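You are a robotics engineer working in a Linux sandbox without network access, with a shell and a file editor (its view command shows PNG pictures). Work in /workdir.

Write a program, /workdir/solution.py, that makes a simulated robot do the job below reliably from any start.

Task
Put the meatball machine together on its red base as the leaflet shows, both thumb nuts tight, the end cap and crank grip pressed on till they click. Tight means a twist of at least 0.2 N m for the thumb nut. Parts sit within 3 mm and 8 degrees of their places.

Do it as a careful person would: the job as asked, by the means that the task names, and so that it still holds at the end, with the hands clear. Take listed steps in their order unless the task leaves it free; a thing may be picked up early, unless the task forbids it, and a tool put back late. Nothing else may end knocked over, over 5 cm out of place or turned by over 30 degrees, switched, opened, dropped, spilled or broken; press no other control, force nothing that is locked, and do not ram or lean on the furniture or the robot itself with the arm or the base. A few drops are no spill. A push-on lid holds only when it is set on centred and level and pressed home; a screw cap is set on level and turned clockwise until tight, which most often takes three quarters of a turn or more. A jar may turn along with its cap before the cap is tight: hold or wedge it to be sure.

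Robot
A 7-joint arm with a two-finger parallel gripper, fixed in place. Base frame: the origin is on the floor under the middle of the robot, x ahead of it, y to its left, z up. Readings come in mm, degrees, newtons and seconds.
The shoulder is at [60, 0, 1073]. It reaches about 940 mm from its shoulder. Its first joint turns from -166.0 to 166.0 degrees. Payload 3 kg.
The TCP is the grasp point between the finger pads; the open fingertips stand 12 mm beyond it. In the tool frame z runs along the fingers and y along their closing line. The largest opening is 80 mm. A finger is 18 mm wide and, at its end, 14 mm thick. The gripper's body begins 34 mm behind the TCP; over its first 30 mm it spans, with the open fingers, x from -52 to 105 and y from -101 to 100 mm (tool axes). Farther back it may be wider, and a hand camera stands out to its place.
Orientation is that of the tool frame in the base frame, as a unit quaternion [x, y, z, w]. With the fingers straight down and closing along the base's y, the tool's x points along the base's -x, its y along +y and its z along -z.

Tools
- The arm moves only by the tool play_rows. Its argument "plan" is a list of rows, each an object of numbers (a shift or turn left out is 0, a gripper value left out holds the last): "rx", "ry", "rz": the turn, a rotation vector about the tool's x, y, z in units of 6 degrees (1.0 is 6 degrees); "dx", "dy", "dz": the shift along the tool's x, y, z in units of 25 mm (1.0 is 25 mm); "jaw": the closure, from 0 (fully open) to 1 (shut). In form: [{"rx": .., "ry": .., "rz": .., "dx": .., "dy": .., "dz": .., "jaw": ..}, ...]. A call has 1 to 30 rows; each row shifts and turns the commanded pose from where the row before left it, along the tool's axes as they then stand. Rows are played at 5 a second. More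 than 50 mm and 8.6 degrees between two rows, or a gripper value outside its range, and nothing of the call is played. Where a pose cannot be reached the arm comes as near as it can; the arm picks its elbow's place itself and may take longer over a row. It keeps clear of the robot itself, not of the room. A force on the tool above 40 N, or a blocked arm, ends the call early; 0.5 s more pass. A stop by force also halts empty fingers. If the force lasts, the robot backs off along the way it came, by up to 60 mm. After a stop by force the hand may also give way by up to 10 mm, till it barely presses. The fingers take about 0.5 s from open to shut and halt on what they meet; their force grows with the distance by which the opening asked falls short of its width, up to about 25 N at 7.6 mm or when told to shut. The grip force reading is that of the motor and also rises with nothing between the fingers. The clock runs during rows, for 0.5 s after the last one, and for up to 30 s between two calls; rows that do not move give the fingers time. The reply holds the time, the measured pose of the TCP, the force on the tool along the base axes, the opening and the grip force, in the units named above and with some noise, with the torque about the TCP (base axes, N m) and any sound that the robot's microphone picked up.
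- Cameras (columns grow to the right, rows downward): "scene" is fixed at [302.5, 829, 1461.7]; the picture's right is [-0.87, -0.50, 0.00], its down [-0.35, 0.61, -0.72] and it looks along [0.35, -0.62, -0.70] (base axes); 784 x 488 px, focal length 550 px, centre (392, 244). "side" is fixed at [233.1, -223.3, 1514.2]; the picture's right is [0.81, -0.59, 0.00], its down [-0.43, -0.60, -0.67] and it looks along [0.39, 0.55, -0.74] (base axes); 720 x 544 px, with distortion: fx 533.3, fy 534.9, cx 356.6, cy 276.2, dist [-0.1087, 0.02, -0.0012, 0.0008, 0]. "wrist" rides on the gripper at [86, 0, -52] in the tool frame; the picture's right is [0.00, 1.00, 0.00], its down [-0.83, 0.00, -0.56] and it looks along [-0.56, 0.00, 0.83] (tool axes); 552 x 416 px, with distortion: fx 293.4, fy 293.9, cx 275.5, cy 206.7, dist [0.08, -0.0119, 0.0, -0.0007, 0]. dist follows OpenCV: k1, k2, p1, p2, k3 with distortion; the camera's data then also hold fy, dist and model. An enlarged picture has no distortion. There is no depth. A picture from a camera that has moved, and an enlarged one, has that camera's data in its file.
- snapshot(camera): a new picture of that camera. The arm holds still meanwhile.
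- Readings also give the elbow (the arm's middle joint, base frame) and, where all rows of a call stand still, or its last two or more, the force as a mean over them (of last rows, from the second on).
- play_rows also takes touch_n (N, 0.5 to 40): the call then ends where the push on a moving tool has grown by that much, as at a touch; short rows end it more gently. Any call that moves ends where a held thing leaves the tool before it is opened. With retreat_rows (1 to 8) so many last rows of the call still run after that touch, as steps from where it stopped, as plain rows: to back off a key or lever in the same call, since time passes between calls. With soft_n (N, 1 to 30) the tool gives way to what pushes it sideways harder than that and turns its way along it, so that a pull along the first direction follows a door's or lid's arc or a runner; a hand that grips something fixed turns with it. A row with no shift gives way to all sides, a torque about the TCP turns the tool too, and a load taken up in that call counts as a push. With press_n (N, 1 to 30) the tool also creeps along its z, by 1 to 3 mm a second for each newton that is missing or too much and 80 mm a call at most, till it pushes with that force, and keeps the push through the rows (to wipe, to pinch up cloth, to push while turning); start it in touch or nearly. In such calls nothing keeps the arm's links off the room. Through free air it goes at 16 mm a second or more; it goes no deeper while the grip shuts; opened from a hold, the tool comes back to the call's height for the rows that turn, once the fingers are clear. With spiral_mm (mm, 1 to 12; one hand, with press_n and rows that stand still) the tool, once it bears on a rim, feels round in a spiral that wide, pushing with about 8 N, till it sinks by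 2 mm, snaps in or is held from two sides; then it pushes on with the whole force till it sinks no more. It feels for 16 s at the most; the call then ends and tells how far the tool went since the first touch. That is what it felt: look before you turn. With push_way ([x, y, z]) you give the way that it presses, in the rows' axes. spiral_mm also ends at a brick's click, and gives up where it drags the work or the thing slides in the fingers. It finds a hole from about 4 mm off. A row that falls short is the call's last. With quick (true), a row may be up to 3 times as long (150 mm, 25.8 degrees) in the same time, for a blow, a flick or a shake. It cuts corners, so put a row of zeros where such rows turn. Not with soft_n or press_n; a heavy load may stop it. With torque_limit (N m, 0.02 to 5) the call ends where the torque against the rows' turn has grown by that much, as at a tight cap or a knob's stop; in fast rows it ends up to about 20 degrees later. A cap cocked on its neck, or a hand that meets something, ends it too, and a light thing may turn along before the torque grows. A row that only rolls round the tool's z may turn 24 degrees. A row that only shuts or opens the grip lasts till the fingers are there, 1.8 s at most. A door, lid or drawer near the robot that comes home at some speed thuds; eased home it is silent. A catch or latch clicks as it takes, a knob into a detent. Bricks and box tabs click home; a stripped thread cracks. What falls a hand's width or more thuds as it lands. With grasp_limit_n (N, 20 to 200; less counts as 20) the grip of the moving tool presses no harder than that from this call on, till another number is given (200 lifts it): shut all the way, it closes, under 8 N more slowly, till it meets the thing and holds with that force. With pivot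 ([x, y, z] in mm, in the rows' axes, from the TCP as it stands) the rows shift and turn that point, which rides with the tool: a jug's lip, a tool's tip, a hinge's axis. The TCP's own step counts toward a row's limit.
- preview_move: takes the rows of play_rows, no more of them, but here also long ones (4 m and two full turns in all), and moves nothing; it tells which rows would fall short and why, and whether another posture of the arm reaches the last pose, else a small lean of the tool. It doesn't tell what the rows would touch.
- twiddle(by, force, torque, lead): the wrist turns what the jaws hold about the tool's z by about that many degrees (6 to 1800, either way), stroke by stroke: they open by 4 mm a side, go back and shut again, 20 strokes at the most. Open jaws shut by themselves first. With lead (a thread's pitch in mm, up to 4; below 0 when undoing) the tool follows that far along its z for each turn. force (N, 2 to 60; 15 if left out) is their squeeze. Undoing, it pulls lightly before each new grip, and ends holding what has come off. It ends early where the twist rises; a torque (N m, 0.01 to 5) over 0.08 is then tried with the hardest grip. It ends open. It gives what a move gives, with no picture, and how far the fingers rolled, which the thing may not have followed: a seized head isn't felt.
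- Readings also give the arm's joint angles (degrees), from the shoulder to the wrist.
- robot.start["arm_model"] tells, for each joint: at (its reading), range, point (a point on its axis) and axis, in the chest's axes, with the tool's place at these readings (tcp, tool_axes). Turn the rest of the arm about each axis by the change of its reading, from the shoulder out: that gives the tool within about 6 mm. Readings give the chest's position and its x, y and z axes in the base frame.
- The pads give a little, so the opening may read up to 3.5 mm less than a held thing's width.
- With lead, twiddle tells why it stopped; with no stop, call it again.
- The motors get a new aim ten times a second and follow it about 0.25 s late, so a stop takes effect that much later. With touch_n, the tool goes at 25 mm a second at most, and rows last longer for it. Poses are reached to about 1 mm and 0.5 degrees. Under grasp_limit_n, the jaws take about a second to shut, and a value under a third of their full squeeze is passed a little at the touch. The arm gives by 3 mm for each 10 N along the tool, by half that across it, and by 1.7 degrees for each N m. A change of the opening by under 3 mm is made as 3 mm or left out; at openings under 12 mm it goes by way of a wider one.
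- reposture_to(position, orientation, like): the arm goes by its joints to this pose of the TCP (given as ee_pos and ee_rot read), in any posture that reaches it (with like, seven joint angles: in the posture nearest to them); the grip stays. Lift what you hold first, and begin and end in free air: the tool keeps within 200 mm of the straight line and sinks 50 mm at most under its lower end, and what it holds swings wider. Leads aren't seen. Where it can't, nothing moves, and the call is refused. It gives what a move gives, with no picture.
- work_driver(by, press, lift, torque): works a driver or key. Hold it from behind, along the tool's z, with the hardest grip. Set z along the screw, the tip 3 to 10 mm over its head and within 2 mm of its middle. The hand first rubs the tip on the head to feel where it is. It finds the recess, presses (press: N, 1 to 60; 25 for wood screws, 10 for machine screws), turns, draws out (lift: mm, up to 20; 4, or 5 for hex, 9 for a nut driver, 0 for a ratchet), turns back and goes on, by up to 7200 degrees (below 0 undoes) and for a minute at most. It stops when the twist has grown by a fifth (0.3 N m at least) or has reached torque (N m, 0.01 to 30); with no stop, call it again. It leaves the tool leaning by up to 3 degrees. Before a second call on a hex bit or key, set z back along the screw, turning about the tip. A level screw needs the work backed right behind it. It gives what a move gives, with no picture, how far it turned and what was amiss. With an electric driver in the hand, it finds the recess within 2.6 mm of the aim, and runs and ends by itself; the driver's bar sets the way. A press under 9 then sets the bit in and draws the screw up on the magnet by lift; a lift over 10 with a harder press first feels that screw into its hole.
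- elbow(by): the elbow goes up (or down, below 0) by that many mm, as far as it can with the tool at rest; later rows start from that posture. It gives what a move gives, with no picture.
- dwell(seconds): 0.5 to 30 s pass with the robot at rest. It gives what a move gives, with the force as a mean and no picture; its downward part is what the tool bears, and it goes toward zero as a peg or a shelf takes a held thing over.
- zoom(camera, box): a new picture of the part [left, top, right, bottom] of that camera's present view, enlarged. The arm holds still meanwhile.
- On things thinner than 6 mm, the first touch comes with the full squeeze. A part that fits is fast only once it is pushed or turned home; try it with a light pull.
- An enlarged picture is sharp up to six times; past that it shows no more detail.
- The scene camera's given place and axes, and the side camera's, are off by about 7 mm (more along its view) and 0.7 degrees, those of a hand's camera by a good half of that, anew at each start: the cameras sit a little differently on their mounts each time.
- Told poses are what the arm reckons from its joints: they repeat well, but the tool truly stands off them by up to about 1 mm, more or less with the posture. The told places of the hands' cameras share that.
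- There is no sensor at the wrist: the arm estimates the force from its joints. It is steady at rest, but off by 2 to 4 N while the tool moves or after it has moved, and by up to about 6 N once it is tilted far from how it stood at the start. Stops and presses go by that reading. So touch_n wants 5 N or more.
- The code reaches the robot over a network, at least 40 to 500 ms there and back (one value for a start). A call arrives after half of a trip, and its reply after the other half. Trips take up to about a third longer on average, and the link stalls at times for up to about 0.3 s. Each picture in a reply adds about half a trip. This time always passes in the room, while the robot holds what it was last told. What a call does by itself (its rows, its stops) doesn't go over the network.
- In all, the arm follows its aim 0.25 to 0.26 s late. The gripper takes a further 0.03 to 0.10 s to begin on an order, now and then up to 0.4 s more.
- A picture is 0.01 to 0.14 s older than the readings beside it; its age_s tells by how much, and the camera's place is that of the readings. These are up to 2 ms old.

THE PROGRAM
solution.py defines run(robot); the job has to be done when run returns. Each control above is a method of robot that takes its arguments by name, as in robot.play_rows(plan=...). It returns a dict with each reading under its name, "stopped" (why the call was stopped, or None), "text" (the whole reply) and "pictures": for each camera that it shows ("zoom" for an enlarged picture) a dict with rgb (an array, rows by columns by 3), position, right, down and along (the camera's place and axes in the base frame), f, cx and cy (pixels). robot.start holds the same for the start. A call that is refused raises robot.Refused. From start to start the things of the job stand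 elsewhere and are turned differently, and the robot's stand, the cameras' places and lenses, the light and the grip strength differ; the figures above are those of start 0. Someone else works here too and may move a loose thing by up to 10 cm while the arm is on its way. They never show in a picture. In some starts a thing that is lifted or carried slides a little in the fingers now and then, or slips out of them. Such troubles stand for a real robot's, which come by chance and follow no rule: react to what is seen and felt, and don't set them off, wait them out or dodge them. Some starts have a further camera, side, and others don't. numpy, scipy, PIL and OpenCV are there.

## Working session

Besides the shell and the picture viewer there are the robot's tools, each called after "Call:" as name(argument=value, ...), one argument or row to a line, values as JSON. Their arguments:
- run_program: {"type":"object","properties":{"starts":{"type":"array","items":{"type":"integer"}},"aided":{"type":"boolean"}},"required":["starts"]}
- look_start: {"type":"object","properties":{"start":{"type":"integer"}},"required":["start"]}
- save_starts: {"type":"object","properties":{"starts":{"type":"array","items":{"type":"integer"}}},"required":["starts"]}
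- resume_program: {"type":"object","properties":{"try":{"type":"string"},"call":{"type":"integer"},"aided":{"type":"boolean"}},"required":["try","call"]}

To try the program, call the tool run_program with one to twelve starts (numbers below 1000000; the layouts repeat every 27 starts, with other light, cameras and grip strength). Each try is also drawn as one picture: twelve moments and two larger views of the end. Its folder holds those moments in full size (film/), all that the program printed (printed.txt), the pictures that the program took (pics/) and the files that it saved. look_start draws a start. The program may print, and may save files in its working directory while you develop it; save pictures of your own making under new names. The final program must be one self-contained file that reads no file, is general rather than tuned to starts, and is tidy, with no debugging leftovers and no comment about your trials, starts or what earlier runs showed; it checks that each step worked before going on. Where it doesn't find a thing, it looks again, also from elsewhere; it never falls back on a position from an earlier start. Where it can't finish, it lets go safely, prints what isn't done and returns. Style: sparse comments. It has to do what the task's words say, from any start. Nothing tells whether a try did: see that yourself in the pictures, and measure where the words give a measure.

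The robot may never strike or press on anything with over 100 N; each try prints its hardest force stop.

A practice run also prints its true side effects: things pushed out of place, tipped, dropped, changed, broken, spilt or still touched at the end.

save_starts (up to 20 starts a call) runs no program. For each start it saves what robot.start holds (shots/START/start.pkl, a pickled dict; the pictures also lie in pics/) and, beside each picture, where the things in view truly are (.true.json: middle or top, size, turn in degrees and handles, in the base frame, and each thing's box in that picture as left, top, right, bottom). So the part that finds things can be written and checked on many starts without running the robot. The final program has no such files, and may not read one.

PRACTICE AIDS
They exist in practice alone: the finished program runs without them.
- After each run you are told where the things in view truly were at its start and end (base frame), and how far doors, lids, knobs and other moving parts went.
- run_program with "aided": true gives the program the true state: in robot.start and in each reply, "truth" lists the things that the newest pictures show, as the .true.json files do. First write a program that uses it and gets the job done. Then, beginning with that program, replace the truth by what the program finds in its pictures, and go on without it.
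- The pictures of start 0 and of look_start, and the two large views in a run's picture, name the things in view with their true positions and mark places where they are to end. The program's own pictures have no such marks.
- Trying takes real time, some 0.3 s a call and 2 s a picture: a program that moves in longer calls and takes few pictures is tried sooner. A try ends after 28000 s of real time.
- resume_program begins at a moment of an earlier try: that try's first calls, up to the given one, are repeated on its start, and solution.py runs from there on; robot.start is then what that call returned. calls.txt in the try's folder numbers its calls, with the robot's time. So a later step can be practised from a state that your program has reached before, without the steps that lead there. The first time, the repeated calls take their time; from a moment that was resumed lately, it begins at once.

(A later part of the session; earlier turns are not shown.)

```bash
cd /workdir/dev; cat p7_arm.py p6b_plan.py
```

```text
# ---------------------------------------------------------------- moving and looking

EMPTY = 0.4


class Trouble(Exception):
    """A step didn't go as planned."""


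class Refusal(Trouble):
    """The robot wouldn't take an order."""


def pose_of(reading):
    return frame(Rotation.from_quat(reading['ee_rot']).as_matrix(), reading['ee_pos'])


class Arm:
    def __init__(self, robot):
        self.robot, self.reading = robot, robot.start
        self.kinematics = Kinematics(robot.start)
        self.aim = self.pose
        self.mount = Mount()
        self.wide = robot.start['pictures']['wrist']
        self.camera = inv(self.pose) @ View(self.wide, self.mount).told
        self.world = None
        self.held = None  # a part's name, and its pose in the tool's frame
        self.exit = self.pose[:3, 3], EZ  # the last point in free air, and the direction that leads back to it
        self.heard = ''

    @property
    def pose(self):
        return pose_of(self.reading)

    @property
    def q(self):
        return np.array(self.reading['joint angles'], float)

    @property
    def width(self):
        return self.reading['width']

    @property
    def carried(self):
        return self.pose @ self.held[1]

    @property
    def clicked(self):
        return any(sound in self.heard for sound in ('snap', 'click'))

    def call(self, control, **arguments):
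        try:
            reply = getattr(self.robot, control)(**arguments)
        except self.robot.Refused as refusal:
            raise Refusal(f'{control} was refused: {refusal}') from refusal
        self.reading = {**self.reading, **reply}
        self.heard += str(reply.get('heard') or '')
        if reply['stopped'] or 'press_n' in arguments:
            self.aim = self.pose
        if self.held and self.width < EMPTY:
            name, pose = self.held[0], self.carried
            self.held = None
            self.world.lose(name, pose[:3, 3])
            raise Trouble(f'the {kind_of(name)} slipped out of the fingers')
        return reply

    def play(self, rows, **options):
        """Plays rows and returns why they were stopped, if they were."""
        for i in range(0, len(rows), 30):
            stopped = self.call('play_rows', plan=rows[i:i + 30], **options)['stopped']
            if stopped:
                return stopped
        return None

    def line(self, *goals, step=40, degrees=8, **options):
        rows = []
        for goal in goals:
            n = max(1, math.ceil(max(np.array(gap(self.aim, goal)) / (step, degrees))))
            poses = [blend(self.aim, goal, i / n) for i in range(n + 1)]
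            for a, b in zip(poses, poses[1:]):
                move = inv(a) @ b
                values = (*move[:3, 3] / 25, *np.degrees(rotvec(move)) / 6)
                rows.append(dict(zip(('dx', 'dy', 'dz', 'rx', 'ry', 'rz'), map(float, values))))
            self.aim = goal
        return self.play(rows, **options)

    def roll(self, degrees, step=24, **options):
        """Turns the tool about its own axis, clockwise as seen from behind."""
        count = max(1, math.ceil(abs(degrees) / step))
        self.aim = self.aim @ turn(EZ, degrees)
        return self.play([{'rz': float(degrees) / count / 6}] * count, **options)

    def creep(self, goal, speed=25, touch=8, clear=False):
        """A straight move that ends at a touch. Returns whether it did; with clear, a touch is a Trouble."""
        distance, twist = gap(self.aim, goal)
        stopped = (distance > 0.3 or twist > 0.2) and self.line(goal, step=speed / 5, degrees=speed / 10, touch_n=touch)
        if stopped and clear:
            raise Trouble(f'the move was stopped: {stopped}')
        return bool(stopped)

    def back_out(self, touch=15):
        point, way = self.exit
        self.creep(shift(way * max(0, way @ (point - self.pose[:3, 3]))) @ self.pose, touch=touch, clear=True)

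    def jaws(self, opening):
        self.play([{'jaw': float(np.clip(1 - opening / 80, 0, 1))}])

    def settle(self, goal):
        """In free air: takes up what is left between the measured pose and the goal, beyond the joints' play."""
        for _ in range(2):
            distance, twist = gap(self.pose, goal)
            if distance < 1.2 and twist < 0.8:
                break
            self.aim = blend(self.pose, goal, min(0.5, 0.6 / distance))
            self.line(goal)

    def repose(self, q, splits=3):
        """Moves the joints straight to a posture, in halves where the tool would swing wide or dip."""
        goal, half, reply = self.kinematics.forward(q), (self.q + q) / 2, None
        path = np.array([self.kinematics.forward(p)[:3, 3] for p in np.linspace(self.q, q, 9)])
        swings = np.linalg.norm(path - np.linspace(path[0], path[-1], 9), axis=1).max() > 150
        if not splits or not swings and path[:, 2].min() > path[[0, -1], 2].min() - 35:
            with contextlib.suppress(Refusal if splits else ()):
                reply = self.call('reposture_to', position=goal[:3, 3].tolist(), like=q.tolist(),
                                  orientation=Rotation.from_matrix(goal[:3, :3]).as_quat().tolist())
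        if reply is None:
            self.repose(half, splits - 1)
            self.repose(q, splits - 1)
        elif reply['stopped'] or gap(self.pose, goal)[0] > 5:
            self.aim = self.pose
            raise Trouble(f"the arm didn't get there: {reply['stopped']}")
        self.aim = goal

    def room(self, cloud, q, cap):
        tool = self.kinematics.forward(q)
        cap = min(self.world.hand_room(cloud, tool, self.width, cap), 2 * self.world.arm_room(cloud, self.kinematics, q))
        if self.held:
            cap = self.world.part_room(cloud, shape_of(self.held[0]), tool @ self.held[1], cap)
        return cap

    def sweep_is_free(self, cloud, a, b, margin):
        """Checks a move by the joints; only its ends may be nearer to things than the margin."""
        span = max(float(np.abs(b - a) @ (13, 13, 8, 9, 5, 5, 2.5)), 1)
        ends = min(margin, self.room(cloud, a, margin) - 2), min(margin, self.room(cloud, b, margin) - 2)
        done = 0
        while done < span:
            room = self.room(cloud, a + (b - a) * done / span, 60)
            if room < min(margin, ends[0] + 0.1 * done, ends[1] + 0.1 * (span - done)):
                return False
            done += max(8, room)
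        return True

    def raised(self, q, lift, aside=0):
        tool = self.kinematics.forward(q)
        inward = unit((self.kinematics.shoulder - tool[:3, 3]) * (1, 1, 0))
        for lean in (0, 0.3, 0.7):
            up = self.kinematics.solve(shift(lift * (EZ + lean * inward + aside)) @ tool, q)
            if up is not None and np.abs(up - q).max() < 60:
                return up
        return None

    def escapes(self, cloud, q, margin):
        """Postures above q that are freely reached from it, by their height."""
        tool, found = self.kinematics.forward(q), {0: q}
        away = unit((tool[:3, 3] - self.world.base[:3, 3]) * (1, 1, 0))
        for lift in (60, 130, 220, 320):
            ups = (self.raised(q, lift, aside) for aside in (0, -tool[:3, 2] * (1, 1, 0), 0.4 * away))
            found[lift] = next((up for up in ups if up is not None and self.sweep_is_free(cloud, q, up, margin)), None)
        return {lift: up for lift, up in found.items() if up is not None}

    def route(self, q):
        """Postures by which the arm gets to q over whatever is in the way, as far from it as can be."""
        cloud = self.world.cloud()
        if self.sweep_is_free(cloud, self.q, q, 55):
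            return [q]
        for margins in ((55, 35, 20), (20, 12), (6,)):
            starts, ends = (self.escapes(cloud, end, margins[-1]) for end in (self.q, q))
            lifts = sorted(itertools.product(starts, ends), key=lambda pair: sum(pair) + 50 * np.count_nonzero(pair))
            for margin, (up, down) in itertools.product(margins, lifts):
                if self.sweep_is_free(cloud, starts[up], ends[down], margin):
                    return [starts[up]] * bool(up) + [ends[down]] * bool(down) + [q]
        raise Trouble('no free way for the arm')

    def travel(self, q, way_back=EZ):
        self.exit = np.zeros(3), EZ
        for via in self.route(q):
            self.repose(via)
        self.exit = self.aim[:3, 3], way_back

    def effort(self, q):
        return np.abs((q - self.q) * (1.3, 1.3, 1.3, 1, 1, 1, 1)).max() / 90 + self.kinematics.strain(q)

    def vantage(self, target, directions, distances):
        """The easiest posture from which the hand camera sees the target from one of these directions."""
        cloud, options = self.world.cloud(), []
        for distance in distances:
            for way, roll in itertools.product(directions, range(0, 360, 40)):
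                camera = shift(target + unit(way) * distance) @ swing(EZ, -unit(way)) @ turn(EZ, roll) @ turn(EX, -8)
                tool = camera @ inv(self.camera)
                if angle(tool[:3, 2], -EZ) < 50:
                    options.append((gap(tool, self.pose)[1] / 90 + gap(tool, self.pose)[0] / 600, tool))
            found = []
            for _, tool in sorted(options, key=lambda o: o[0]):
                if self.world.hand_room(cloud, tool, 80, 30) >= 30:
                    found += [q for q in self.kinematics.postures(tool)[:1] if self.room(cloud, q, 30) >= 25]
                if len(found) >= 5:
                    break
            if found:
                return min(found, key=self.effort)
            options = []
        return None

    def window(self, points):
        """The part of the hand camera's present picture that holds these points."""
        p = self.wide
        q = apply(inv(self.pose @ self.camera @ self.mount.fix), points)
        xy = np.clip(q[:, :2] / np.maximum(q[:, 2:], 5), -1.2, 1.2)
        r2 = np.sum(xy ** 2, 1, keepdims=True)
        k = p.get('dist', (0, 0))
        uv = xy * (1 + k[0] * r2 + k[1] * r2 ** 2) * p['f'] + (p['cx'], p['cy'])
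        size = np.array(p['rgb'].shape[1::-1])
        return np.clip(uv.min(0), 0, size), np.clip(uv.max(0), 0, size), size

    def zoom(self, middle, half, size):
        middle = np.clip(middle, half, size - half)
        box = np.r_[middle - half, middle + half]
        return self.call('zoom', camera='wrist', box=[int(round(v)) for v in box])['pictures']['zoom']

    def picture(self, points, tiles=1):
        """An enlarged picture of these points, pieced together from up to tiles x tiles pictures."""
        lo, hi, size = self.window(points)
        half = size * np.clip(np.max((hi - lo) / size) / tiles * (1.06 if tiles > 1 else 1), 1 / 6, 1) / 2
        counts = np.clip(np.ceil((hi - lo) / (1.9 * half)), 1, tiles).astype(int)
        middles = [np.linspace(a + h, b - h, n) if n > 1 else [(a + b) / 2] for a, b, h, n in zip(lo, hi, half, counts)]
        shots = [self.zoom(np.array(m), half, size) for m in itertools.product(*middles)]
        view = View(shots[0] if len(shots) == 1 else stitch(shots), self.mount)
        view.blockers = [(fingers(round(self.width)), self.pose)]
        return view


def stitch(shots):
    """Joins pictures that were taken from one pose."""
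    focal = float(np.median([s['f'] for s in shots]))
    spans = np.array([[(np.array(corner) - (s['cx'], s['cy'])) / s['f'] for corner in ((0, 0), s['rgb'].shape[1::-1])]
                      for s in shots])
    centre = -spans[:, 0].min(0) * focal
    size = tuple(int(v) for v in spans[:, 1].max(0) * focal + centre)
    total, weight = 0, 1e-6
    for s in shots:
        k = focal / s['f']
        warp = np.array([[k, 0, centre[0] - k * s['cx']], [0, k, centre[1] - k * s['cy']]])
        fade = cv2.distanceTransform(np.pad(np.ones(np.array(s['rgb'].shape[:2]) - 4, np.uint8), 2), cv2.DIST_C, 3)
        fade = cv2.warpAffine(np.minimum(fade, 12), warp, size)[..., None]
        total = total + fade * cv2.warpAffine(s['rgb'][..., :3], warp, size, flags=cv2.INTER_CUBIC, borderMode=cv2.BORDER_REPLICATE)
        weight = weight + fade
    rgb = cv2.inpaint((total / weight + 0.5).astype(np.uint8), (weight[..., 0] < 0.01).astype(np.uint8), 1, cv2.INPAINT_NS)
    return {**shots[0], 'rgb': rgb, 'f': focal, 'fy': focal, 'cx': centre[0], 'cy': centre[1]}


# ---------------------------------------------------------------- choosing a grip

Grip = collections.namedtuple('Grip', 'cost pose width')
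Stand = collections.namedtuple('Stand', 'cost tool opening posture')
Plan = collections.namedtuple('Plan', 'cost name grip pick lift goal final')
APPROACH = 85


@functools.cache
def grips(kind):
    """Poses of the tool in a part's frame that hold it, the soundest first."""
    shape, found = SHAPES[kind], []
    for width, (x0, x1), (z0, z1), cost, at, tilts in STRIPS[kind]:
        strip = np.array(list(itertools.product(np.arange(x0, x1 + 1, 2), [0], np.arange(z0, z1 + 0.1, 0.5))))
        heights = np.arange(z1 + 5.5, z0 + 1, -max(1.5, (z1 - z0) / (3 if cost else 5)))
        for tilt, x, z in itertools.product(tilts, np.linspace(x0, x1, 1 + (x1 - x0) // 15), heights):
            for spot in [(0, 0, 2)] + [(0, 0, 7), (4, 0, 7), (-4, 0, 7)] * (abs(tilt) > 20):
                pose = shift(x, 0, z) @ DOWN @ turn(EY, tilt) @ shift(-np.array(spot))
                p = apply(inv(pose), strip)
                touch = strip[(np.abs(p[:, 0]) < 8.5) & (p[:, 2] > -8) & (p[:, 2] < 12.01), 2]
                length = np.ptp(touch) if len(touch) else 0
                if length < min(4.5, z1 - z0):
                    continue
                pose = at @ pose
                skin = apply(inv(pose), shape.skin())
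                if HAND.nearest(skin, 4) < 3 or fingers(math.ceil(width + 1.5)).nearest(skin, 1) < -0.4:
                    continue
                lever = np.linalg.norm(np.cross(apply(pose, spot) - BALANCE.get(kind, shape.middle), pose[:3, 1]))
                found.append(Grip(cost + min(abs(tilt), 90) / 40 + 8 / length + lever / 40 + 0.1 * (spot[2] > 2), pose, width))
    return sorted(found, key=lambda grip: grip.cost)


def likenesses(kind):
    """The turns about its axis after which a part can be held, and put in its place, just the same."""
    count = {'crank': 1, 'carrier plate': 2, 'bridge bar': 2}.get(kind, 24)
    return np.array([turn(EZ, 360 * i / count) for i in range(count)])


class Site:
    """A place where a part is to be taken up or set down, with the hand's best stand there for each grip."""

    def __init__(self, world, kinematics, name, pose, lift, taking, skip=()):
        self.world, self.kinematics, self.name, self.pose, self.taking = world, kinematics, name, pose, taking
        cloud = world.cloud((name, *skip))
        self.cloud = cloud[(np.linalg.norm(cloud - pose[:3, 3], axis=1) < 330) & (world.height(cloud) > 2)]
        self.own = apply(pose, shape_of(name).skin())
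        self.lift = np.outer(np.linspace(0, 1, 2 + int(np.linalg.norm(lift) / 14))[1:], lift)
        self.least = 1.2  # the room that the hand needs
        self.known = {}

    def stand(self, grip, turns):
        key = grip.pose.tobytes(), turns.tobytes()
            self.known[key] = self.reach(self.openings(self.pose @ turns @ grip.pose, grip.width))

    def path(self, tool):
        """The shifts of the hand that must be free, the farthest last."""
        return np.r_[self.lift, np.outer((12, 25, 45, APPROACH), -tool[:3, 2])] if self.taking else self.lift

    def openings(self, tools, width):
        """The tool poses that leave room for the hand, each with its cost and the opening."""
        outline = np.r_[corners(HAND), corners(fingers(round(width)))]
        tools = tools[tools[:, 2, 2] < -0.15]
        heights = self.world.height(outline @ tools[:, :3, :3].transpose(0, 2, 1) + tools[:, None, :3, 3])
        for tool in filter(self.kinematics.may_reach, tools[heights.min(1, initial=9) > 1.2]):
            points, shifts = apply(inv(tool), self.cloud), np.r_[[(0, 0, 0)], self.path(tool)] @ tool[:3, :3]

            def swept(shape, cap, points=points, shifts=shifts):
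                near = within(points, shape.lo - cap + shifts.min(0), shape.hi + cap + shifts.max(0))
                cap = shape.nearest(near, cap)
                return cap if cap < self.least else shape.nearest((near - shifts[1:, None]).reshape(-1, 3), cap)

            body = swept(HAND, 9) - 1
            for spare, loss in ((14, 0), (8, 0.5), (5, 2)) * int(body > self.least):
                opening = min(80, max(13, round(width + spare)))
                jaws = fingers(opening, opening - round(width))
                room = min(swept(jaws, body), 2 * self.world.height(apply(tool, corners(jaws))).min() - 1)
                own = apply(inv(tool), self.own), np.outer((0, 6, 12, 20, 30), -EZ)
                if room > self.least and swept(fingers(opening), 2, *own) > self.least - 0.7:
                    loss += 3 * sum(np.all(np.less(gap(tool, other), (8, 25))) for other in self.world.mishaps)
                    yield (8 - room) ** 2 / 20 + loss + (angle(tool[:3, 2], -EZ) / 55) ** 3, tool, opening
                    if room > 4:
                        break

    def reach(self, options):
        arm, best = self.kinematics, None
        for cost, tool, opening in sorted(options, key=lambda option: option[0]):
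            if best and cost >= best.cost - 0.2:
                break
            for first in arm.postures(tool):
                for q in itertools.chain([first], arm.swivels(tool, first)):
                    room = self.world.arm_room(self.cloud, arm, q)
                    far = arm.solve(shift(self.path(tool)[-1]) @ tool, q) if room > 5 else None
                    if far is not None and np.abs(far - q).max() < 50 and self.world.arm_room(self.cloud, arm, (q + far) / 2) > 5:
                        total = cost + max(arm.strain(q), arm.strain(far)) + max(0, 25 - room) / 8
                        if not best or total < best.cost:
                            best = Stand(total, tool, opening, far)
                    if room > 20:
                        break
        return best


class Planner:
    def __init__(self, world, kinematics):
        self.world, self.kinematics = world, kinematics

    def way_out(self, name, skip=()):
        """The direction in which a part can be lifted clear, or None if another lies on it."""
        skin = apply(self.world.poses[name], shape_of(name).skin())

        def free(way, things):
            counts = np.array([[np.count_nonzero(shape.distance(apply(inv(pose), skin + way * d)) < 0)
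                                for d in (0, 3, 6, 10, 14, 19, 25, 32, 40, 50)] for shape, pose in things] + [[0] * 10])
            return np.all(counts <= counts[:, :1] + 3)

        others = self.world.things((name, *skip))
        if free(EZ, others[2:]):
            return EZ
        ways = ((turn(EZ, azimuth) @ turn(EY, slope))[:3, 2] for slope in (20, 40) for azimuth in range(0, 360, 45))
        return next((way for way in ways if free(way, others)), None)

    def source(self, name, skip=()):
        way, pose = self.way_out(name, skip), self.world.poses[name]
        on_machine = np.all(np.abs(apply(inv(self.world.base), pose[:3, 3])[:2]) < BASE.hi[:2])
        rise = max(50, self.world.top() + 14 - pose[2, 3]) if on_machine else 50
        return None if way is None else Site(self.world, self.kinematics, name, pose, rise * way, True, skip)

    def target(self, name, pose, final=False):
        """The site at which a part is set down; in the machine it comes down from above the tallest thing there."""
        rise = self.world.top() + 14 - pose[2, 3] if final else 60
        return Site(self.world, self.kinematics, name, pose, rise * EZ, False)

    def plan(self, source, target, final=False, square=False):
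        """A grip with which a part can be taken from one site to another; with square it keeps its turn, up to right angles."""
        kind, best = kind_of(source.name), None
        turns = likenesses(kind)
        for grip in grips(kind):
            if best and grip.cost > best.grip.cost + 0.55 * (best.cost - best.grip.cost) - 0.1:
                break
            if final and kind == 'thumb nut' and grip.pose[2, 2] > -0.999:
                continue
            if max((site.pose @ turns @ grip.pose)[:, 2, 2].min() for site in (source, target)) > -0.15:
                continue
            for some in [turns[i::6] for i in range(6)] if square else [turns]:
                pick = source.stand(grip, some)
                place = pick and target.stand(grip, some)
                if place and (not best or grip.cost + pick.cost + place.cost < best.cost):
                    best = Plan(grip.cost + pick.cost + place.cost, source.name, grip, pick, source.lift[-1],
                                place.tool @ inv(pick.tool) @ source.pose, final)
        return best

    def hardship(self, source):
        """The cost of the easiest way to take a part up at all."""
        least = math.inf
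        for grip in grips(kind_of(source.name)) if source else ():
            if grip.cost > 0.6 * least:
                break
            stand = source.stand(grip, likenesses(kind_of(source.name)))
            least = min(least, grip.cost + stand.cost) if stand else least
        return least

    def can_take(self, source):
        return self.hardship(source) < math.inf

    def shut_in(self):
        """The loose parts that will be hard to get at when their turn comes, and how hard."""
        near = [name for name in self.world.loose() if gap(self.world.poses[name], self.world.base)[0] < 260]
        planners = {name: Planner(self.world.before(name), self.kinematics) for name in near}
        costs = {name: planner.hardship(planner.source(name)) for name, planner in planners.items()}
        return {name: cost for name, cost in costs.items() if cost > 6}

    def free_spots(self, name, avoid):
        """Places on the board with much room around them and within easy reach, the best first."""
        spots = apply(self.world.board, list(itertools.product(range(-310, 311, 20), range(-150, 81, 20), [0])))
        cloud = self.world.cloud((name,))[::7]
        cloud = np.r_[cloud[self.world.height(cloud) > 3], np.reshape(avoid, (-1, 3))]
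        room = np.array([np.min(np.linalg.norm((cloud - spot)[:, :2], axis=1) - 0.3 * self.world.height(cloud)) for spot in spots])
        cost = np.abs(np.linalg.norm((spots - self.kinematics.shoulder)[:, :2], axis=1) - 560) / 150 - np.minimum(room, 80) / 25
        chosen = []
        for spot in spots[np.argsort(cost)]:
            if len(chosen) < 4 and all(np.linalg.norm(spot - other) > 70 for other in chosen):
                chosen.append(spot)
        return chosen

    def resting_poses(self, name, now, avoid=(), as_held=False):
        """Poses in which a part can be laid aside; lying, its top points toward the robot if it may."""
        kind, shape, cloud = kind_of(name), shape_of(name), self.world.cloud((name,))
        if kind in HOMES and kind in FLAT and self.world.has_room_for(shape, self.world.board @ shift(HOMES[kind])):
            yield self.world.board @ shift(HOMES[kind])
        tilts = sorted(STANCES.get(kind, (0,)), key=lambda tilt: abs(tilt - angle(now[:3, 2], EZ)) > 70)
        spots = self.free_spots(name, avoid)
        for stance in [frame(now[:3, :3])] if as_held else [turn(EY, tilt) for tilt in tilts]:
            yaws = (0, 45, -45, 90, -90, 135, -135, 180) if stance[2, 2] < 1 or kind in FLAT else (0,)
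            for (_, yaw), (_, spot) in sorted(itertools.product(enumerate(yaws), enumerate(spots)), key=lambda p: p[0][0] + 3 * p[1][0]):
                x, y, _ = self.kinematics.shoulder - spot
                pose = turn(EZ, math.degrees(math.atan2(y, x)) + yaw) @ stance @ shift(-shape.middle)
                pose = shift(spot - apply(pose, shape.skin())[:, 2].min() * EZ) @ pose
                if shape.nearest(apply(inv(pose), cloud), 10) > 8:
                    yield pose

    def lay_aside(self, source, onward=None, avoid=()):
        """A plan to put a part down on a free spot: if possible one from which it can be taken to the site onward."""
        name, spare = source.name, None
        for pose in itertools.islice(self.resting_poses(name, source.pose, avoid), 14):
            if onward and spare and not self.plan(Site(self.world, self.kinematics, name, pose, 50 * EZ, True), onward):
                continue
            plan = self.plan(source, self.target(name, pose))
            if plan and (not onward or spare or self.plan(Site(self.world, self.kinematics, name, pose, 50 * EZ, True), onward)):
                return plan
            spare = spare or plan
        return spare

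    def next_move(self, name):
        """The plan that takes a part to its goal or, failing that, one that makes way for such a plan."""
        source, target = self.source(name), self.target(name, self.world.seat(name), True)
        if source:
            plan = kind_of(name) == 'die plate' and self.plan(source, target, True, True) or self.plan(source, target, True)
            plan = plan or self.can_take(source) and self.lay_aside(source, target)
            if plan:
                return plan
        skin = apply(self.world.poses[name], shape_of(name).skin())
        apart = {other: shape_of(other).nearest(apply(inv(self.world.poses[other]), skin), 130)
                 for other in self.world.loose() if other != name}
        near = sorted((other for other in apart if apart[other] < 130), key=apart.get)[:4]
        for some in [(other,) for other in near] + [tuple(near)] * (len(near) > 1):
            if self.can_take(self.source(name, some)):
                for other in some:
                    source = self.source(other)
                    plan = self.can_take(source) and self.lay_aside(source, avoid=skin[::20])
                    if plan:
                        return plan
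        return None
```

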